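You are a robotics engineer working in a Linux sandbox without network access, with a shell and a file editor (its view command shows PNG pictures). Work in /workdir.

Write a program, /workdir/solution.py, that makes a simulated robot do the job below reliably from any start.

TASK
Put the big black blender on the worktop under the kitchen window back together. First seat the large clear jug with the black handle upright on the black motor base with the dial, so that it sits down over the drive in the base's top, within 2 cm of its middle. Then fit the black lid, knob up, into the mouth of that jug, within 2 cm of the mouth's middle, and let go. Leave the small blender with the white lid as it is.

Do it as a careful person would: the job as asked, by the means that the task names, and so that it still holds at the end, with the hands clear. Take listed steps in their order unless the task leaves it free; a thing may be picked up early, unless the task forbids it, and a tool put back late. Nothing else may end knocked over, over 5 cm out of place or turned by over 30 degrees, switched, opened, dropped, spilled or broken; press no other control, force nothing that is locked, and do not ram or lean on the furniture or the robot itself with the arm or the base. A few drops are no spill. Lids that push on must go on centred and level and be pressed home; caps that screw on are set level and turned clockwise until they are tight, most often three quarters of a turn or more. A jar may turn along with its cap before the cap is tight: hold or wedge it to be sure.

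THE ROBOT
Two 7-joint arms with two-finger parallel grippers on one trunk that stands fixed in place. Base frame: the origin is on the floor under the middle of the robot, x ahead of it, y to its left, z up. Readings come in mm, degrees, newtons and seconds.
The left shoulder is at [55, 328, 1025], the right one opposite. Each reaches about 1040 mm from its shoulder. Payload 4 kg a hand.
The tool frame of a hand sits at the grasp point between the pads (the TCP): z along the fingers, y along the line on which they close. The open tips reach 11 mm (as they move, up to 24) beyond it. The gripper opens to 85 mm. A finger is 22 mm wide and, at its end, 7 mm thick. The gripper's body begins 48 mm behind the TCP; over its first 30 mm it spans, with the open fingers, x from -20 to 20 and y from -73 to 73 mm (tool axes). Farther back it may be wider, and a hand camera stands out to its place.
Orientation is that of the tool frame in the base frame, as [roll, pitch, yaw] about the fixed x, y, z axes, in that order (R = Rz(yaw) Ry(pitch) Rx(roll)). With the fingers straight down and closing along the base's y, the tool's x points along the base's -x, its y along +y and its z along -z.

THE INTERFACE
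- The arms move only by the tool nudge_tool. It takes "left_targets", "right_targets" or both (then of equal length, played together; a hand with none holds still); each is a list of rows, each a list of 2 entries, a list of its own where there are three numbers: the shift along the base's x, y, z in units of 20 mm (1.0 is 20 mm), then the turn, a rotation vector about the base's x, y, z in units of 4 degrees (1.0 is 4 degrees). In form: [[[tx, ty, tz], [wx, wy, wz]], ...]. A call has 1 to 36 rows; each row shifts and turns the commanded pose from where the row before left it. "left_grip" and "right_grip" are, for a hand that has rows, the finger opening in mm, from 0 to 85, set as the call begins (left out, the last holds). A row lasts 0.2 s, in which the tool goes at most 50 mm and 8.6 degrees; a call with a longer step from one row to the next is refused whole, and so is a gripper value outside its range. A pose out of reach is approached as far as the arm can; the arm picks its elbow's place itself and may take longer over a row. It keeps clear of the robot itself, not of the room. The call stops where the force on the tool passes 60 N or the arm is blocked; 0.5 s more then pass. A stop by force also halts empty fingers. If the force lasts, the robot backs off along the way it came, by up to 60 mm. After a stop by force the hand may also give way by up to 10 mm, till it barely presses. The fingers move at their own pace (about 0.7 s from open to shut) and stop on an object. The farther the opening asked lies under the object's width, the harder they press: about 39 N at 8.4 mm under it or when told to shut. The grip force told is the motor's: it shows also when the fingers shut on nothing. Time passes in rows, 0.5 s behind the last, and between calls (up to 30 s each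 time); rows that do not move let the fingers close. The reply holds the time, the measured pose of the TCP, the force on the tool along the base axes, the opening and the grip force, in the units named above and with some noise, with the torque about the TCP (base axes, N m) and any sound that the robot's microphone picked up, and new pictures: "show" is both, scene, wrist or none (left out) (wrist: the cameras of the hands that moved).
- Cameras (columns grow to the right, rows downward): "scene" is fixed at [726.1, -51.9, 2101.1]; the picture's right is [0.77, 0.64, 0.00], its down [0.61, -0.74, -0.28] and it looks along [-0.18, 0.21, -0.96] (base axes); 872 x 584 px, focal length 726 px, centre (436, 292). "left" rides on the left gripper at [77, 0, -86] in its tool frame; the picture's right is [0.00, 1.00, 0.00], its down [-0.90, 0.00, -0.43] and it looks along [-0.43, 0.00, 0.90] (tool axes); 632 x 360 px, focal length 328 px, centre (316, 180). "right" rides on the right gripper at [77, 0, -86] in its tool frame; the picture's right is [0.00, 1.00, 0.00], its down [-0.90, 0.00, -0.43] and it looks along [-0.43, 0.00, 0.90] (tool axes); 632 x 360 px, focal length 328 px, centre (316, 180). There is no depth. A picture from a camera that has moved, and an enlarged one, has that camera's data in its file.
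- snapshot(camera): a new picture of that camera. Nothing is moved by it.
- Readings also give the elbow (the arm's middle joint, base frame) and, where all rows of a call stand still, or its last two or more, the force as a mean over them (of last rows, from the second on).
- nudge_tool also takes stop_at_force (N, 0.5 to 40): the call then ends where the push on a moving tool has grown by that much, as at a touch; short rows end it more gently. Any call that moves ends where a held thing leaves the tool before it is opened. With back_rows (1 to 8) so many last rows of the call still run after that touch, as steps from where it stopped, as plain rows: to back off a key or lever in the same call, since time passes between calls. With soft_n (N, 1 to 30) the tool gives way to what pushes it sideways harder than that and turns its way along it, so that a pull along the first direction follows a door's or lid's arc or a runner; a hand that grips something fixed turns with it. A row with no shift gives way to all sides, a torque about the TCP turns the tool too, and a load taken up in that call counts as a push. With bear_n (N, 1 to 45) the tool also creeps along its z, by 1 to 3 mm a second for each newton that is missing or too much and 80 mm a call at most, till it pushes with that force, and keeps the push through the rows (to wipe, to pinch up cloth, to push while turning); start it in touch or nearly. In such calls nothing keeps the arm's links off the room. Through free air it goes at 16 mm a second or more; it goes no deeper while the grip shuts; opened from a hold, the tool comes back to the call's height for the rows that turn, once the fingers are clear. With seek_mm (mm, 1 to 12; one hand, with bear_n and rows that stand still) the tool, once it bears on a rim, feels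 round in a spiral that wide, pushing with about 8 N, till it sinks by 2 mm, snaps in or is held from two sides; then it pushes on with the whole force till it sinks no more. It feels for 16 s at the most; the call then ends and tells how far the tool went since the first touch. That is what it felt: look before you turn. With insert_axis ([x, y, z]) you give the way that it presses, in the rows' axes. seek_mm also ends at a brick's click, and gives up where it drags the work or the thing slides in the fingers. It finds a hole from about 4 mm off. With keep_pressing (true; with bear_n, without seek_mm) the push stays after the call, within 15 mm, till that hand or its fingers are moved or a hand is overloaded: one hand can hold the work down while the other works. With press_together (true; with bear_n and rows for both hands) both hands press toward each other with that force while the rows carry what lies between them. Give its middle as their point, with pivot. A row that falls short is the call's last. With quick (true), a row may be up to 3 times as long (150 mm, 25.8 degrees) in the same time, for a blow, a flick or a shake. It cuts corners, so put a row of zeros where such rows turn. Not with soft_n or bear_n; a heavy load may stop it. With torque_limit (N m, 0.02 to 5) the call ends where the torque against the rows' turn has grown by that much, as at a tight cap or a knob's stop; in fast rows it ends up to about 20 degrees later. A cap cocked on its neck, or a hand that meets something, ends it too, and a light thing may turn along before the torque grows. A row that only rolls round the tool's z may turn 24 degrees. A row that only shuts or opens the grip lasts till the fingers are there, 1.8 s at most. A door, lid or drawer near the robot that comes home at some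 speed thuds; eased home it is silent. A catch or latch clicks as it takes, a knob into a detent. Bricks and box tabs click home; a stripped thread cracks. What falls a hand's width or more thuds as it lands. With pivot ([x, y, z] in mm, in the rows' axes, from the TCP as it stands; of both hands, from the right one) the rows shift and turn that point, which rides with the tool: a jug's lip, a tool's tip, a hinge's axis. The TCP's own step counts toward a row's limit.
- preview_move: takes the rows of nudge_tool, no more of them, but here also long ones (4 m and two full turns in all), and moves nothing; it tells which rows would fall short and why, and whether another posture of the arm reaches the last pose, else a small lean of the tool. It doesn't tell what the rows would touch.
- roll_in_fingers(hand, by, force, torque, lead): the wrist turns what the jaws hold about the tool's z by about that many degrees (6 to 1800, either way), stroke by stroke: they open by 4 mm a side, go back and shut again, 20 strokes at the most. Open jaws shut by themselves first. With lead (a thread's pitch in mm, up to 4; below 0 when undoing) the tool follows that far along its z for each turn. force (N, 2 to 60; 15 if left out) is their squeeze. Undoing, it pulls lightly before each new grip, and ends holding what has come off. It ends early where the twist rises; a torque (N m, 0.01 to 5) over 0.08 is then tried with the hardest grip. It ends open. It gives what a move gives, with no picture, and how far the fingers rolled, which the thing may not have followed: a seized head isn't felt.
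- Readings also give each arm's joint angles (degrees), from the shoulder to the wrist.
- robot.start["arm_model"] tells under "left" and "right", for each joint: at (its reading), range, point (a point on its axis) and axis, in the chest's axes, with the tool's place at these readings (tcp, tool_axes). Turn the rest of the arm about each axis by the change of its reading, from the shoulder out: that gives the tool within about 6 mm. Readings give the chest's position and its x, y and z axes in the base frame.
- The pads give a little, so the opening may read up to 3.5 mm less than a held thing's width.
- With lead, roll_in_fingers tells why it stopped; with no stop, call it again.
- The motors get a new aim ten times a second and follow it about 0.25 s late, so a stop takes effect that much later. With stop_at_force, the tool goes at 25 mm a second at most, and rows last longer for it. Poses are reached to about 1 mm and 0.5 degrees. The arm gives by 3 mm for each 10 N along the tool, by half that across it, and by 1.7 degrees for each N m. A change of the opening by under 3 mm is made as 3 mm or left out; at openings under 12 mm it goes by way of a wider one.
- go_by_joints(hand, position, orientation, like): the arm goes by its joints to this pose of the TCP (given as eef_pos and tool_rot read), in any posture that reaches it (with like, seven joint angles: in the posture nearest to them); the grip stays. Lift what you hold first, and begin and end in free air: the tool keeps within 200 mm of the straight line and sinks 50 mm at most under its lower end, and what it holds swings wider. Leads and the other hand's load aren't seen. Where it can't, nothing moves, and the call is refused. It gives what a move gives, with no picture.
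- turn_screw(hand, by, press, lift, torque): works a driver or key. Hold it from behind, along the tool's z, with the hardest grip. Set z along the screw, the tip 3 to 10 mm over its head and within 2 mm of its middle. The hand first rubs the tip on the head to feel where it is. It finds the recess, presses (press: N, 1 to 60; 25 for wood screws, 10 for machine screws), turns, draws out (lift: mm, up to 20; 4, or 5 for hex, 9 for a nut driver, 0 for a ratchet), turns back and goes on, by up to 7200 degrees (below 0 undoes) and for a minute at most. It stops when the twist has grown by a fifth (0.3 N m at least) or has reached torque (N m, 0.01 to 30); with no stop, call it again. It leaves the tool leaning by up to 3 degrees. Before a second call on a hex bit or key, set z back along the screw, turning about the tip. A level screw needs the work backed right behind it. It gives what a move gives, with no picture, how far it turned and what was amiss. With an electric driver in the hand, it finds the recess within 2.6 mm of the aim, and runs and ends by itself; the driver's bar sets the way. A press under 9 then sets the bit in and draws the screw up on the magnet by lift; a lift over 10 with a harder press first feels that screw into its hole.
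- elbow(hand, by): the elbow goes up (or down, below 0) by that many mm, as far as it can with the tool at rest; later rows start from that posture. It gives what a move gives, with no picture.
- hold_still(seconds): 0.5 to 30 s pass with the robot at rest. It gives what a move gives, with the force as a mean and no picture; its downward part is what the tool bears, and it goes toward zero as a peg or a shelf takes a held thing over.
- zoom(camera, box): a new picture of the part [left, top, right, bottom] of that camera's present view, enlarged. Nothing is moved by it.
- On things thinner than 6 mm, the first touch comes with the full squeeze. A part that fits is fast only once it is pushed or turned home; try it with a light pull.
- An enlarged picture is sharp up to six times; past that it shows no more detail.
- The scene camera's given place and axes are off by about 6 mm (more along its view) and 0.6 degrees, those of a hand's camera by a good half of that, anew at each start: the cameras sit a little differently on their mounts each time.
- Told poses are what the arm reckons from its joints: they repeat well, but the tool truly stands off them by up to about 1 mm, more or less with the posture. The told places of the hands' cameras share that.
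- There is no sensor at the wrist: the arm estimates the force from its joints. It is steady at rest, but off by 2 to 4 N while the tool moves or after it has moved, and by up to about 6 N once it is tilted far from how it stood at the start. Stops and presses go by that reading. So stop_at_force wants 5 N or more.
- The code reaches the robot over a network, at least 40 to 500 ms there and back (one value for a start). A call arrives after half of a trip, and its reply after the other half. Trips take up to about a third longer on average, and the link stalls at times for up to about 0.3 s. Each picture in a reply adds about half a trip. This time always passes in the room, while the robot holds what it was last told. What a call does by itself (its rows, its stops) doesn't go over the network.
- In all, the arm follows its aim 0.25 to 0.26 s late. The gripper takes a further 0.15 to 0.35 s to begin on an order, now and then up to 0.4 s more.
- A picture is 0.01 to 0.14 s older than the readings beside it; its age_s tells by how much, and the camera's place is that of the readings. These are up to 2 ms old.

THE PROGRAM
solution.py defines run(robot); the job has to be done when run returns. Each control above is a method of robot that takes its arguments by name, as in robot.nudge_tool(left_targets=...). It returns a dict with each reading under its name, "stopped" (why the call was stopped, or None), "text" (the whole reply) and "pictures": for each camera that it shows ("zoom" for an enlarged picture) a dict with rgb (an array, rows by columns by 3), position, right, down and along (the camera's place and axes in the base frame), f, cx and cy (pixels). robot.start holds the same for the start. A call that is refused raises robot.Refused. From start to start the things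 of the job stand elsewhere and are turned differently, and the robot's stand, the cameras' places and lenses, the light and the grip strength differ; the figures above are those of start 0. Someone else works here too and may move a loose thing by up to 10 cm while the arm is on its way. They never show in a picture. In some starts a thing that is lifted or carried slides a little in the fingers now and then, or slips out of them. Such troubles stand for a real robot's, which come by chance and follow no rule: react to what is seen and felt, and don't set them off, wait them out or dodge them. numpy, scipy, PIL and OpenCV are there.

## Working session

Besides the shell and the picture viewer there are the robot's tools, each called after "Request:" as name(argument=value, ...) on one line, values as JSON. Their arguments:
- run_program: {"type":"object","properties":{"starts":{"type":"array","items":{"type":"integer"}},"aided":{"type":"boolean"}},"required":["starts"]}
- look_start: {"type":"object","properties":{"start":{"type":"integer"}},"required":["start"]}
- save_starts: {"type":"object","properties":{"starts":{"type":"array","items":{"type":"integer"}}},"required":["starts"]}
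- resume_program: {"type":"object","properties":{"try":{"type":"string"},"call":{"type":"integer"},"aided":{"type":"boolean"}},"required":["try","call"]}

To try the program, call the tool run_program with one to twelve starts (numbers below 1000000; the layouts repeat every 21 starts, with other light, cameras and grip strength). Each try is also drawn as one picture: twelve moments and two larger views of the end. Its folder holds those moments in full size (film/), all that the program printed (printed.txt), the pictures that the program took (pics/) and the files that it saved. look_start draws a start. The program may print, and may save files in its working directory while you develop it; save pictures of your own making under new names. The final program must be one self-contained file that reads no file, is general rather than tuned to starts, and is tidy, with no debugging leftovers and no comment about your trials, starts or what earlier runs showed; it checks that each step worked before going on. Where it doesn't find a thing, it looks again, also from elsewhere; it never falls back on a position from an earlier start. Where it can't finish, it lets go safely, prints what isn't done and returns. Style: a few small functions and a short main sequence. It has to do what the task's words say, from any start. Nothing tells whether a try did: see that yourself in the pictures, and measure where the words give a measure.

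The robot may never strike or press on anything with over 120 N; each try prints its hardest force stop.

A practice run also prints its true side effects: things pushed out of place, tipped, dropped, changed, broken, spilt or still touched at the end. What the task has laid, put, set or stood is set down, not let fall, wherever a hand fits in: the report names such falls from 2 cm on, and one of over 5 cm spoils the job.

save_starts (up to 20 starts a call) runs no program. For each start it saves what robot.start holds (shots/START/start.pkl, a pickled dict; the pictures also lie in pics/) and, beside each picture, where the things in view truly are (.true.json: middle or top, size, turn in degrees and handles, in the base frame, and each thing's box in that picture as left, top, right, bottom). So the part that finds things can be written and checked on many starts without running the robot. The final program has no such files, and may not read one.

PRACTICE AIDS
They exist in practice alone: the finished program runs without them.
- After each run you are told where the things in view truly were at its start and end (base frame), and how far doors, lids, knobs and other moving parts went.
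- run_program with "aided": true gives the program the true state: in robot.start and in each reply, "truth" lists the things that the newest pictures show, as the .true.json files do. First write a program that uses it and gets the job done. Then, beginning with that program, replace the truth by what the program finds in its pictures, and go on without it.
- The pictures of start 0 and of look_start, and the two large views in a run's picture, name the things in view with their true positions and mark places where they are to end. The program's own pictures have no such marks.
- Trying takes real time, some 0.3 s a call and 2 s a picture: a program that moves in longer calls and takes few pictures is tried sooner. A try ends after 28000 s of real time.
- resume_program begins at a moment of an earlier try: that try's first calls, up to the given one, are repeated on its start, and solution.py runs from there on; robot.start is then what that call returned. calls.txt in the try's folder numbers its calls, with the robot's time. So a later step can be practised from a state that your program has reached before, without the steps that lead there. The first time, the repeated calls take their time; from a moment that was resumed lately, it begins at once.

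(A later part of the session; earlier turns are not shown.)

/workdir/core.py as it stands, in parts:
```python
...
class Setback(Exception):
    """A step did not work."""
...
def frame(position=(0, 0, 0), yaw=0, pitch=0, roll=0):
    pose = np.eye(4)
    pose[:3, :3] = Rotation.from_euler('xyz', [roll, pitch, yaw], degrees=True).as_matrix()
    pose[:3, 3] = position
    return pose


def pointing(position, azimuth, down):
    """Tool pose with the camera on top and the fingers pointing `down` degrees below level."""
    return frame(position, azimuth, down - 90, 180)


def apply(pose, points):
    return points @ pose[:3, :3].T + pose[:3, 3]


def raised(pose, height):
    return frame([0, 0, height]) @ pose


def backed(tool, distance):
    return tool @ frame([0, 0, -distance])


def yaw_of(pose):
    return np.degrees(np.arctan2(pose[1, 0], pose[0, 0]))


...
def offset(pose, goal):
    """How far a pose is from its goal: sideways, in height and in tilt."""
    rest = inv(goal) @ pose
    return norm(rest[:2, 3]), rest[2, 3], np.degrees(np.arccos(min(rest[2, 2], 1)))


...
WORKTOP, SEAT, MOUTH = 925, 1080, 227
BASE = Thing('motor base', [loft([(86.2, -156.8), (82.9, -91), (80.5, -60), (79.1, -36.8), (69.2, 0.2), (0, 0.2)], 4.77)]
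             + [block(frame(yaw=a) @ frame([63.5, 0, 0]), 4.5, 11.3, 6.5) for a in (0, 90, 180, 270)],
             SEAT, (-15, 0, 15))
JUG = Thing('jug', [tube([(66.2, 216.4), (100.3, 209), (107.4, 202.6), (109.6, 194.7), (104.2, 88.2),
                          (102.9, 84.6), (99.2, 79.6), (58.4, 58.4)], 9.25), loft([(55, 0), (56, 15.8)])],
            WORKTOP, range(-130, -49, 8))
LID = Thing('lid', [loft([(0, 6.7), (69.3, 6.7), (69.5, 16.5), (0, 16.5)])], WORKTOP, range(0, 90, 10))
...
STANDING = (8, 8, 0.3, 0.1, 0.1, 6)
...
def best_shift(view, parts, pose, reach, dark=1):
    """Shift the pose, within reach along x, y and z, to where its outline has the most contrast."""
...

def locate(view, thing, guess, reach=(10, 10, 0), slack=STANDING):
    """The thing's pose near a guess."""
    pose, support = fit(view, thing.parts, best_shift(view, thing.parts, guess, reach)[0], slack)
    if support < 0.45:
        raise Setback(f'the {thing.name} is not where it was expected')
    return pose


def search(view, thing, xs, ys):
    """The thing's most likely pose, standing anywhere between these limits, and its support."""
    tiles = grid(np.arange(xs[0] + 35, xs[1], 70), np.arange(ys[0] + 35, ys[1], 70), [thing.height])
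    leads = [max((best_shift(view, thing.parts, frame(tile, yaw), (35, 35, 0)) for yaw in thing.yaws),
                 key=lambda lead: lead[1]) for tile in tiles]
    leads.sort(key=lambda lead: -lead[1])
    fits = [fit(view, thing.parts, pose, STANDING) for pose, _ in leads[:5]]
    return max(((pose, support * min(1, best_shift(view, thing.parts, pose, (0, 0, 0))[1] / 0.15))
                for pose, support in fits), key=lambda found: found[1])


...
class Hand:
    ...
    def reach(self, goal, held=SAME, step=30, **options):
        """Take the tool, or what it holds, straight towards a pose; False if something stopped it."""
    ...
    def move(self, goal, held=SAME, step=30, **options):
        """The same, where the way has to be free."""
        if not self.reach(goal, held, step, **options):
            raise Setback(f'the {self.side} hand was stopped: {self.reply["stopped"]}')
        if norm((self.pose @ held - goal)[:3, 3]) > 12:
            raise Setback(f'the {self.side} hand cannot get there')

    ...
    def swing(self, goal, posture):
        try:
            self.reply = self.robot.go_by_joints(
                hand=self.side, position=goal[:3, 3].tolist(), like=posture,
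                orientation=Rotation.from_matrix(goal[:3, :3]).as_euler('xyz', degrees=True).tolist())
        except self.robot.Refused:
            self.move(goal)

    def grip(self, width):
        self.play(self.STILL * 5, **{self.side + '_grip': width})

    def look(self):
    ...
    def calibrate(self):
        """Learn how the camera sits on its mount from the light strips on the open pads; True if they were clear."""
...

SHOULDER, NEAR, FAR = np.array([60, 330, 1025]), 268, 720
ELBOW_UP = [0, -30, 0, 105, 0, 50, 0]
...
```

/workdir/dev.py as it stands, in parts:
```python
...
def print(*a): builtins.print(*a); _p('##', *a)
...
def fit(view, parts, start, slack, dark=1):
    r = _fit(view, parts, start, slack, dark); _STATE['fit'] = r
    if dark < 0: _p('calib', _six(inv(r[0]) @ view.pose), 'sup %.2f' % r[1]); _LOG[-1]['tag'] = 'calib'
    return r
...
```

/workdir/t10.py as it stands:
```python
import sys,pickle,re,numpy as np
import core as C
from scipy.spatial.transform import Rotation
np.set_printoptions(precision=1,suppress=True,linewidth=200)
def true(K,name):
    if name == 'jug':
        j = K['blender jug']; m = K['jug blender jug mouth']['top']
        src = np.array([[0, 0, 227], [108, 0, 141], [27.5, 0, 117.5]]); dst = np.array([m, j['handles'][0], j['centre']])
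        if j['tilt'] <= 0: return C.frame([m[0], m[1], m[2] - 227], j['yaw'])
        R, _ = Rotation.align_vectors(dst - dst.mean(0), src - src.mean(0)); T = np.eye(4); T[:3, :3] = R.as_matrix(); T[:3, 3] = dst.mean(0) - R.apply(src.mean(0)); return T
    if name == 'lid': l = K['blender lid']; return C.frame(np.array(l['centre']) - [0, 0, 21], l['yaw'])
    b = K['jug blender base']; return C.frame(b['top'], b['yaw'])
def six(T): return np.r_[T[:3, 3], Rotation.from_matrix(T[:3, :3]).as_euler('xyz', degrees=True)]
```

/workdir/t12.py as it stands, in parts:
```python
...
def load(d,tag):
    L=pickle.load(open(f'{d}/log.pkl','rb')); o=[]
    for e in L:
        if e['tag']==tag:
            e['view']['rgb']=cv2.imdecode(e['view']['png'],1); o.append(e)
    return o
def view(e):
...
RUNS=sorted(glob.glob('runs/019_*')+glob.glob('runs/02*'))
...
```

```bash
cd /workdir && cat > t13.py <<'E'
from t12 import *
piv=C.frame([88,0,211.7])
for d in RUNS:
    for k,e in enumerate(load(d,'watch_jug')[1:]):
        v=view(e); G=true(e['known'],'jug'); _,guess,reach,slack,T,s=e['calls'][0]
        R=[]
        for sag in (0,0.5,1):
            g=guess@piv@C.frame(yaw=-12*sag,pitch=-7*sag)@np.linalg.inv(piv)
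            p,s=C.fit(v,C.JUG.parts,C.best_shift(v,C.JUG.parts,g,(16,16,10))[0],slack)
            R.append(C.fit(v,C.JUG.parts,p,slack))
        b=max(range(3),key=lambda i:R[i][1])
        print(d[9:],k,'z%d'%G[2,3],six(np.linalg.inv(G)@T)[[0,1,2,5]],'|',six(np.linalg.inv(G)@R[0][0])[[0,1,2,5]],'%.2f'%R[0][1],*(('|',b,six(np.linalg.inv(G)@R[b][0])[[0,1,2,5]],'%.2f'%R[b][1]) if b else ()))
E
python3 t13.py | sed 's/  */ /g'
```

```text
start14 0 z1115 [-1. 2.4 -0.7 0.6] | [-1. 2.4 -0.8 0.4] 0.93 | 2 [-0.8 2.6 -1. -0.7] 0.95
start14 1 z1095 [ 0.5 2.7 -1.4 -3. ] | [ 0.9 2.6 -1.6 -4. ] 0.88
start14 2 z1095 [-1. 3.1 -0.1 -0.2] | [-1.1 3.2 -0. -0. ] 0.93
start14 3 z1093 [-0.8 2. 0.2 0.8] | [-0.8 2. 0.2 0.8] 0.96
start14 4 z1081 [-2. -0.6 -0.5 -0.1] | [-2.1 -0.5 -0.5 -0.1] 0.83 | 1 [-1.8 -0.6 -0.7 -0.6] 0.85
start14 5 z1080 [-0.9 1.5 -0.3 0. ] | [-0.9 1.4 -0.2 0.2] 0.83 | 2 [-0.5 1.3 -0.6 -0.6] 0.84
start14 6 z1080 [-0.5 0.7 0.1 -0.5] | [-0.1 0.5 -0.1 -0.8] 0.82
start2 0 z1116 [-1. 3. 0.6 -0.8] | [-0.9 2.9 0.5 -1.3] 0.90 | 1 [-1. 3. 0.5 -0.8] 0.92
start2 1 z1097 [-0.8 2.7 0.1 -0.3] | [-0.8 2.8 -0. -0.6] 0.81 | 1 [-0.7 2.7 0.1 -0.4] 0.83
start2 2 z1095 [-1. 2. 1.6 0.7] | [-1. 2.1 1.6 0.8] 0.96
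start2 3 z1093 [-1. 2.2 2.2 0.4] | [-1. 2.2 2.2 0.4] 0.96
start2 4 z1080 [-0.8 -0.9 1.5 -0.5] | [-0.6 -1. 1.3 -0.8] 0.85 | 2 [-0.5 -0.9 1.2 -1.3] 0.87
start2 5 z1080 [ 0.4 0.2 1.1 -1.5] | [ 0.4 0.1 1.1 -1.4] 0.88
start2 6 z1080 [ 0.3 0.3 1.6 -1.3] | [ 0.3 0.2 1.6 -1.2] 0.88
start0 0 z1114 [0.3 0.6 1. 0.5] | [0.3 0.6 1.1 0.4] 0.79 | 1 [0.3 0.6 1.1 0.4] 0.79
start0 1 z1096 [-0.2 1.6 -0.1 -0.1] | [-0.2 1.6 -0.1 -0. ] 0.81 | 1 [-0. 1.7 -0.3 -0.6] 0.81
start0 2 z1094 [1.1 3.2 0.8 0.3] | [1.1 3.2 0.8 0.2] 0.93 | 1 [1. 3.3 0.9 0.2] 0.94
start0 3 z1081 [-0.3 -0.4 0.5 0.5] | [-0.3 -0.6 0.5 0.5] 0.84
start0 4 z1080 [0.2 1.9 0.8 0.3] | [0.3 1.9 0.8 0.3] 0.84 | 1 [ 0.3 2. 0.7 -0. ] 0.84
start0 5 z1080 [ 1.3 1.3 0.6 -0.9] | [ 1.4 1.3 0.6 -1.1] 0.84
start1 0 z1115 [-0. 1.5 1.7 -1. ] | [-0.2 1.5 1.7 -1. ] 0.94
start1 1 z1096 [-1.9 3.3 0.9 -1.3] | [-1.8 3.3 0.8 -1.4] 0.92 | 1 [-1.8 3.3 0.8 -1.5] 0.94
start1 2 z1096 [-3.2 0.7 1.4 1. ] | [-3.2 0.6 1.4 1. ] 0.95
start1 3 z1081 [-2. -0.4 0.7 -0.7] | [-1.9 -0.5 0.6 -0.9] 0.80
start1 4 z1080 [-1.1 0.5 1.6 -0. ] | [-1.1 0.5 1.6 -0. ] 0.80
start1 5 z1080 [-1. 0.7 1.5 -0.5] | [-0.9 0.7 1.5 -0.6] 0.81
start11 0 z1116 [2.4 0.8 0.3 0.1] | [ 2.4 0.7 0.3 -0.1] 0.89 | 1 [ 2.5 0.7 0.3 -0.3] 0.90
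start11 1 z1098 [ 3.1 3.2 -0.3 -3. ] | [ 2.9 3.3 -0.4 -2.9] 0.80 | 2 [ 3.1 3.2 -0.3 -3. ] 0.82
start11 2 z1094 [1.7 3. 1.4 0.3] | [1.6 3. 1.5 0.5] 0.90
start11 3 z1080 [ 3.1 0.9 0.4 -2.5] | [ 3.3 0.8 0.4 -2.7] 0.84 | 2 [ 3.3 1. 0.3 -3. ] 0.84
start11 4 z1080 [ 4. 1. 0.4 -2.3] | [ 4. 1. 0.4 -2.4] 0.85
start11 5 z1080 [ 3.5 1.5 0.5 -2.7] | [ 3.5 1.6 0.5 -2.7] 0.85
start16 0 z1115 [-0.6 1.8 -0.2 -0.3] | [-0.5 1.6 -0.2 -0.7] 0.91
start16 1 z1098 [ 0.5 1.3 -1. -3.4] | [ 0.5 1.4 -1.2 -3.7] 0.89
start16 2 z1094 [-0.3 0.3 1. 0.1] | [-0.5 0.5 1.1 0.3] 0.92
start16 3 z1093 [-0.4 -0.3 1.5 1.2] | [-0.4 -0.4 1.5 1.3] 0.93
start16 4 z1093 [-0.6 -0.5 1.1 0.9] | [-0.6 -0.6 1.1 0.9] 0.94 | 2 [-0.6 -0.6 1. 0.8] 0.94
start16 5 z1081 [-0.9 -0.5 0.8 0.4] | [-0.9 -0.5 0.8 0.4] 0.84
start16 6 z1080 [-0.4 0.6 1.1 -0.1] | [-0.5 0.5 1.2 0.1] 0.81 | 2 [ 0.2 0.3 0.6 -1.2] 0.82
start16 7 z1080 [-0.7 0.5 1.2 0.4] | [-0.7 0.5 1.2 0.4] 0.84
start7 0 z1114 [-0.4 0.3 2.5 0.1] | [-0.4 0.1 2.5 0.1] 0.83 | 2 [-0.3 0.2 2.5 -0.4] 0.87
start7 1 z1094 [ 0.8 2.7 1.3 -3.2] | [ 1. 2.8 1.2 -3.7] 0.87
start7 2 z1096 [-3. 1.1 2.6 0.7] | [-3.1 1.1 2.7 1. ] 0.94
start7 3 z1093 [-1. 0.9 2.8 0.9] | [-1. 0.8 2.8 0.9] 0.94
start7 4 z1081 [-1.6 1.1 2.7 -0.3] | [-1.2 0.8 2.5 -0.7] 0.83
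start7 5 z1080 [-0.9 1.9 2.1 -2.4] | [-0.9 1.7 2.1 -2.5] 0.85
start7 6 z1080 [-0.8 1.3 2.1 -2.2] | [-0.8 1.2 2.1 -2.3] 0.83 | 2 [-0.5 1.7 1.9 -2.7] 0.84
start9 0 z1115 [1.4 2.7 2.6 1.2] | [1.4 1.4 2.6 0.7] 0.91 | 2 [1.4 1.4 2.5 0.4] 0.92
start9 1 z1095 [ 1. 2.9 1.2 -1.6] | [ 1. 2.8 1.1 -1.7] 0.90
start9 2 z1096 [-0.8 1.3 2.9 0.6] | [-0.8 1.4 2.9 0.5] 0.95
start9 3 z1093 [0.9 2. 3. 1.2] | [0.9 1.9 3. 1.3] 0.93
start9 4 z1081 [ 1.1 0.6 2. -0.2] | [ 1.1 0.7 2. -0.3] 0.82
start9 5 z1080 [0.8 0.7 2.8 0.2] | [0.9 0.6 2.8 0.2] 0.81
start9 6 z1080 [0.7 0.6 2.9 1.5] | [0.7 0.6 2.9 1.2] 0.83 | 1 [0.7 0.7 2.8 1.3] 0.84
```

```bash
cd /workdir && cp core.py core_v2a.py && python3 - <<'E'
s=open('core.py').read()
head=s[:s.index("def locate(view, thing")]
mid=s[s.index("def search(view, thing"):s.index("SHOULDER, NEAR, FAR =")]
locate='''def locate(view, thing, guesses, reach=(10, 10, 0), slack=STANDING):
    """The thing's pose near one of the guesses."""
    pose, support = max((fit(view, thing.parts, best_shift(view, thing.parts, guess, reach)[0], slack)
                         for guess in guesses), key=lambda found: found[1])
    if support < 0.45:
        raise Setback(f'the {thing.name} is not where it was expected')
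    return pose


'''
tail='''class Load:
    """What the fingers shut on, for a `with` block at whose end they open again and back off.

    If the block fails, the load is first taken back the way it came and set down.
    """

    def __init__(self, hand, pose):
        self.hand, self.opening, self.trail = hand, hand.width, []
        self.held = inv(hand.pose) @ pose

    def __enter__(self):
        self.hand.grip(0)
        return self

    def __exit__(self, failure, *_):
        if failure and self.gripped:
            for goal in reversed(self.trail[1:]):
                if not self.hand.reach(goal, self.held, 15):
                    break
            self.set_down()
        self.hand.grip(self.opening)
        self.hand.reach(backed(self.hand.pose, 65), step=6)

    @property
    def gripped(self):
        return 12 < self.hand.width < self.opening - 6

    @property
    def pose(self):
        return self.hand.pose @ self.held

    @pose.setter
    def pose(self, seen):
        self.held = inv(self.hand.pose) @ seen

    def carry(self, goal, **pace):
        if not self.gripped:
            raise Setback('the fingers hold nothing')
        self.hand.move(goal, self.held, **pace)
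        self.trail.append(goal)

    def lift(self, base):
        """Up a little, and out from under the dials and handles of what stands in a row with the base."""
        self.carry(raised(self.pose, 20), step=8)
        self.carry(drawn_back(self.pose, base), step=10)

    def set_down(self):
        self.hand.reach(raised(self.hand.pose, WORKTOP - 20 - self.pose[2, 3]), step=2.5, stop_at_force=7)


SHOULDER, NEAR, FAR = np.array([60, 330, 1025]), 268, 720
ELBOW_UP = [0, -30, 0, 105, 0, 50, 0]
PARKED = pointing([280, -480, 1280], 0, 25)
LOOKOUTS = [pointing([330, 380, 1330], 0, 32), pointing([340, 130, 1320], -8, 40), pointing([330, 250, 1330], 15, 45),
            pointing([360, 0, 1320], -20, 40), pointing([320, 470, 1320], -15, 42)]


def wrist_of(tool):
    return backed(tool, 310)[:3, 3]


def stretch(tool):
    """How far the left wrist is from its shoulder; the arm can do NEAR to FAR."""
    return norm(wrist_of(tool) - SHOULDER)


def drawn_back(pose, base):
    return frame([min(0, base[0, 3] - 220 - pose[0, 3]), 0, 0]) @ pose


def sits(pose, seat):
    sideways, height, tilt = offset(pose, seat)
    return sideways < 10 and abs(height) < 3 and tilt < 2.2


def get_ready(left, right):
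    for hand, station in ((left, LOOKOUTS[0]), (right, PARKED)):
        calibrated = hand.calibrate()
        hand.move(frame([270 - hand.pose[0, 3], 0, 1260 - hand.pose[2, 3]]) @ hand.pose)
        hand.swing(station, ELBOW_UP)
        if not calibrated and not hand.calibrate():
            print(f'The {hand.side} camera is used as it was told, without calibration.')


def find(left, thing, first, xs):
    """Look for a thing from one lookout after the other, until it is seen plainly or twice in one place."""
    leads = []
    for lookout in np.roll(LOOKOUTS, -first, 0):
        left.move(lookout)
        pose, support = search(left.look(), thing, xs, (-260, 680))
        if support > 0.55 or support > 0.35 and any(offset(pose, lead)[0] < 8 for lead in leads):
            return pose
        leads.append(pose)
    raise Setback(f'the {thing.name} is not to be seen')


def close_in(left, thing, pose, stages):
    """Go through tool poses given in the thing's frame, looking at the thing anew from each."""
    for stage in stages:
        left.move(pose @ stage, **(CAREFULLY if norm((pose @ stage - left.pose)[:3, 3]) < 50 else {}))
        expected, pose = pose, locate(left.look(), thing, [pose])
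        if offset(pose, expected)[0] > (4 if stage is stages[-1] else 15):
            raise Setback(f'the {thing.name} has moved')
    return pose


def withdraw(left):
    """Leave whatever is between the open fingers and return to the first lookout."""
    if left.pose[0, 3] > 380 or left.pose[2, 3] < 1250:
        left.reach(backed(left.pose, 45), step=10)
        left.reach(raised(left.pose, max(0, 1300 - left.pose[2, 3])))
    left.reach(LOOKOUTS[0], left_grip=85)
    left.swing(LOOKOUTS[0], ELBOW_UP)


# ---------------------------------------------------------------- the jug

TOP_BAR = frame([88, 0, 211.7])


def handle_grasp(down):
    """One finger through the handle's loop and one above it, so that its top bar cannot fall out."""
    return TOP_BAR @ frame(pitch=12.3) @ frame(roll=-down) @ frame(yaw=5, roll=-90) @ frame([0, 0, 4])


def way_to_handle(jug):
    """Stages up to the flattest grasp of the handle for which the arm has room."""
    for down in range(0, 41, 4):
        stages = [raised(backed(handle_grasp(down + max(0, far - 45) / 5), far), max(0, far - 105))
                  for far in (160, 132, 105, 75, 48, 22, 0)]
        if all(stretch(jug @ stage) > NEAR for stage in stages):
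            break
    return stages


def watch_jug(right, load):
    """See with the right camera where the jug is; it may have sagged and swung about the bar in the fingers."""
    guesses = [load.pose @ TOP_BAR @ frame(yaw=-12 * sag, pitch=-7 * sag) @ inv(TOP_BAR) for sag in (0, 0.5, 1)]
    load.pose = locate(right.look(), JUG, guesses, (20, 20, 10), (6, 6, 6, 3, 3, 4))


def seat_jug(right, load, base):
    """Bring the foot down between the lugs of the base, and open the fingers once it sits there."""
    def over(*shift):
        return frame(shift) @ base @ frame(yaw=-90)

    for goal in (over(25, -35, 18), over(0, 0, 14)):
        watch_jug(right, load)
        load.carry(goal, **CAREFULLY)
    for aside in ((0, 0), (3, 0), (0, -3), (0, 3), (-3, 0)):
        for _ in range(4):
            watch_jug(right, load)
            sideways, _, tilt = offset(load.pose, over(*aside, 14))
            if sideways < 1.2 and tilt < 1.5:
                break
            load.hand.move(over(*aside, 14), load.held, **CAREFULLY)
        load.set_down()
        watch_jug(right, load)
        if sits(load.pose, base):
            load.hand.grip(load.opening)
            watch_jug(right, load)
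            if sits(load.pose, base):
                return
            load.hand.grip(0)
        load.hand.move(raised(load.pose, 14 - offset(load.pose, base)[1]), load.held, step=5)
    raise Setback('the jug does not sit down on the base')


def place_jug(left, right):
    """Carry the jug over the small blender, beside the wall cabinet, and seat it. Returns its pose there."""
    base = find(left, BASE, 0, (590, 930))
    x, y, _ = base[:3, 3]
    jug = find(left, JUG, 1, (330, x - 130))
    left.grip(36)
    jug = close_in(left, JUG, jug, way_to_handle(jug))
    entry = pointing([330, 50, 1150], 35, 10)
    try:
        with Load(left, jug) as load:
            load.lift(base)
            load.carry(raised(load.pose, 180))
            for ahead, height in ((-240, 150), (35, 150), (35, 38)):
                load.carry(frame([x + ahead, y - 40, SEAT + height], -90), step=22)
            right.move(entry, right_grip=0)
            try:
                right.move(pointing([x - 240, y - 90, SEAT + 80], 30, -8) @ frame([-77, 0, 86]))
                base = locate(right.look(), BASE, [base], (20, 20, 3), (5, 5, 2, 0.15, 0.15, 3))
                seat_jug(right, load, base)
            except Setback:
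                right.reach(entry)
                right.reach(PARKED)
                raise
            jug = load.pose
        jug = locate(right.look(), JUG, [jug], (8, 8, 3), (6, 6, 6, 3, 3, 4))
    finally:
        if right.pose[1, 3] > 0:
            right.reach(entry)
            right.reach(PARKED)
    if not sits(jug, base):
        raise Setback('the jug did not stay in its seat')
    return frame([*jug[:2, 3], SEAT], yaw_of(jug))
'''
open('core_new_jug.py','w').write(head+locate+mid+tail)
E
echo ok
```

```text
ok
```

```bash
cd /workdir && cat > t14.py <<'E'
from t12 import *
inv=np.linalg.inv
for d in RUNS:
    for k,e in enumerate(load(d,'watch_lid')):
        v=view(e); G=true(e['known'],'lid'); _,guess,reach,slack,T,s=e['calls'][0]
        held=inv(e['tool'])@guess; parts=[C.apply(held,p) for p in C.LID.parts]
        R=[]
        for p in (0,-8,8):
            r=C.fit(v,parts,e['tool']@C.frame(pitch=p),(4,1,4,2,5,2))
            R.append(C.fit(v,parts,r[0],(4,1,4,2,5,2)))
        b=max(range(3),key=lambda i:R[i][1]-0.02*(i>0))
        c=np.array([0,0,21.]); t=e['known']['blender lid']['tilt']
        er=lambda T:np.r_[C.apply(T,c)-C.apply(G,c),(C.yaw_of(T)-C.yaw_of(G)+45)%90-45,C.offset(T,C.SAME)[2]-t]
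        if s<0.97 or b or np.abs(er(T)-er(R[0][0]@held)).max()>0.6:
            print(d[9:],k,'t',t,er(T),'%.2f'%s,'|',er(R[0][0]@held),'%.2f'%R[0][1],*(('|',b,er(R[b][0]@held),'%.2f'%R[b][1]) if b else ()))
E
python3 t14.py | sed 's/  */ /g'
```

```text
start14 5 t 6 [ 0.1 0.2 -0.5 -0.4 0.3] 0.96 | [ 0.1 0.3 -0.5 -0.4 0.3] 0.96
start1 1 t 0 [-0.1 -1.9 -0.1 -0.1 0.2] 0.89 | [-0.1 -2. -0.1 0. 0.2] 0.89
start16 0 t 0 [ 0.8 -1.2 1.1 -0.2 0.4] 0.85 | [ 0.9 -1.3 1.1 -0.1 0.3] 0.85
start16 1 t 16 [ 7.9 5.6 2.5 0.9 -12.2] 0.30 | [ 6.6 3.1 1.8 -2.7 -12.8] 0.40 | 1 [ 0.4 -1.1 1.6 -3.2 -0.2] 1.00
start9 1 t 3 [-0.2 -1.5 -0. 0.8 0.4] 0.86 | [-0.2 -1.6 -0. 0.9 0.3] 0.86
start9 3 t 3 [ 1.4 -2.3 -0.7 -2.7 1. ] 0.67 | [ 1.8 -0.9 0.2 0.9 -0.6] 0.97
start9 4 t 2 [ 1.6 -0.7 -0.6 -0. -0.7] 0.96 | [ 1.6 -0.7 -0.6 0. -0.6] 0.96
```

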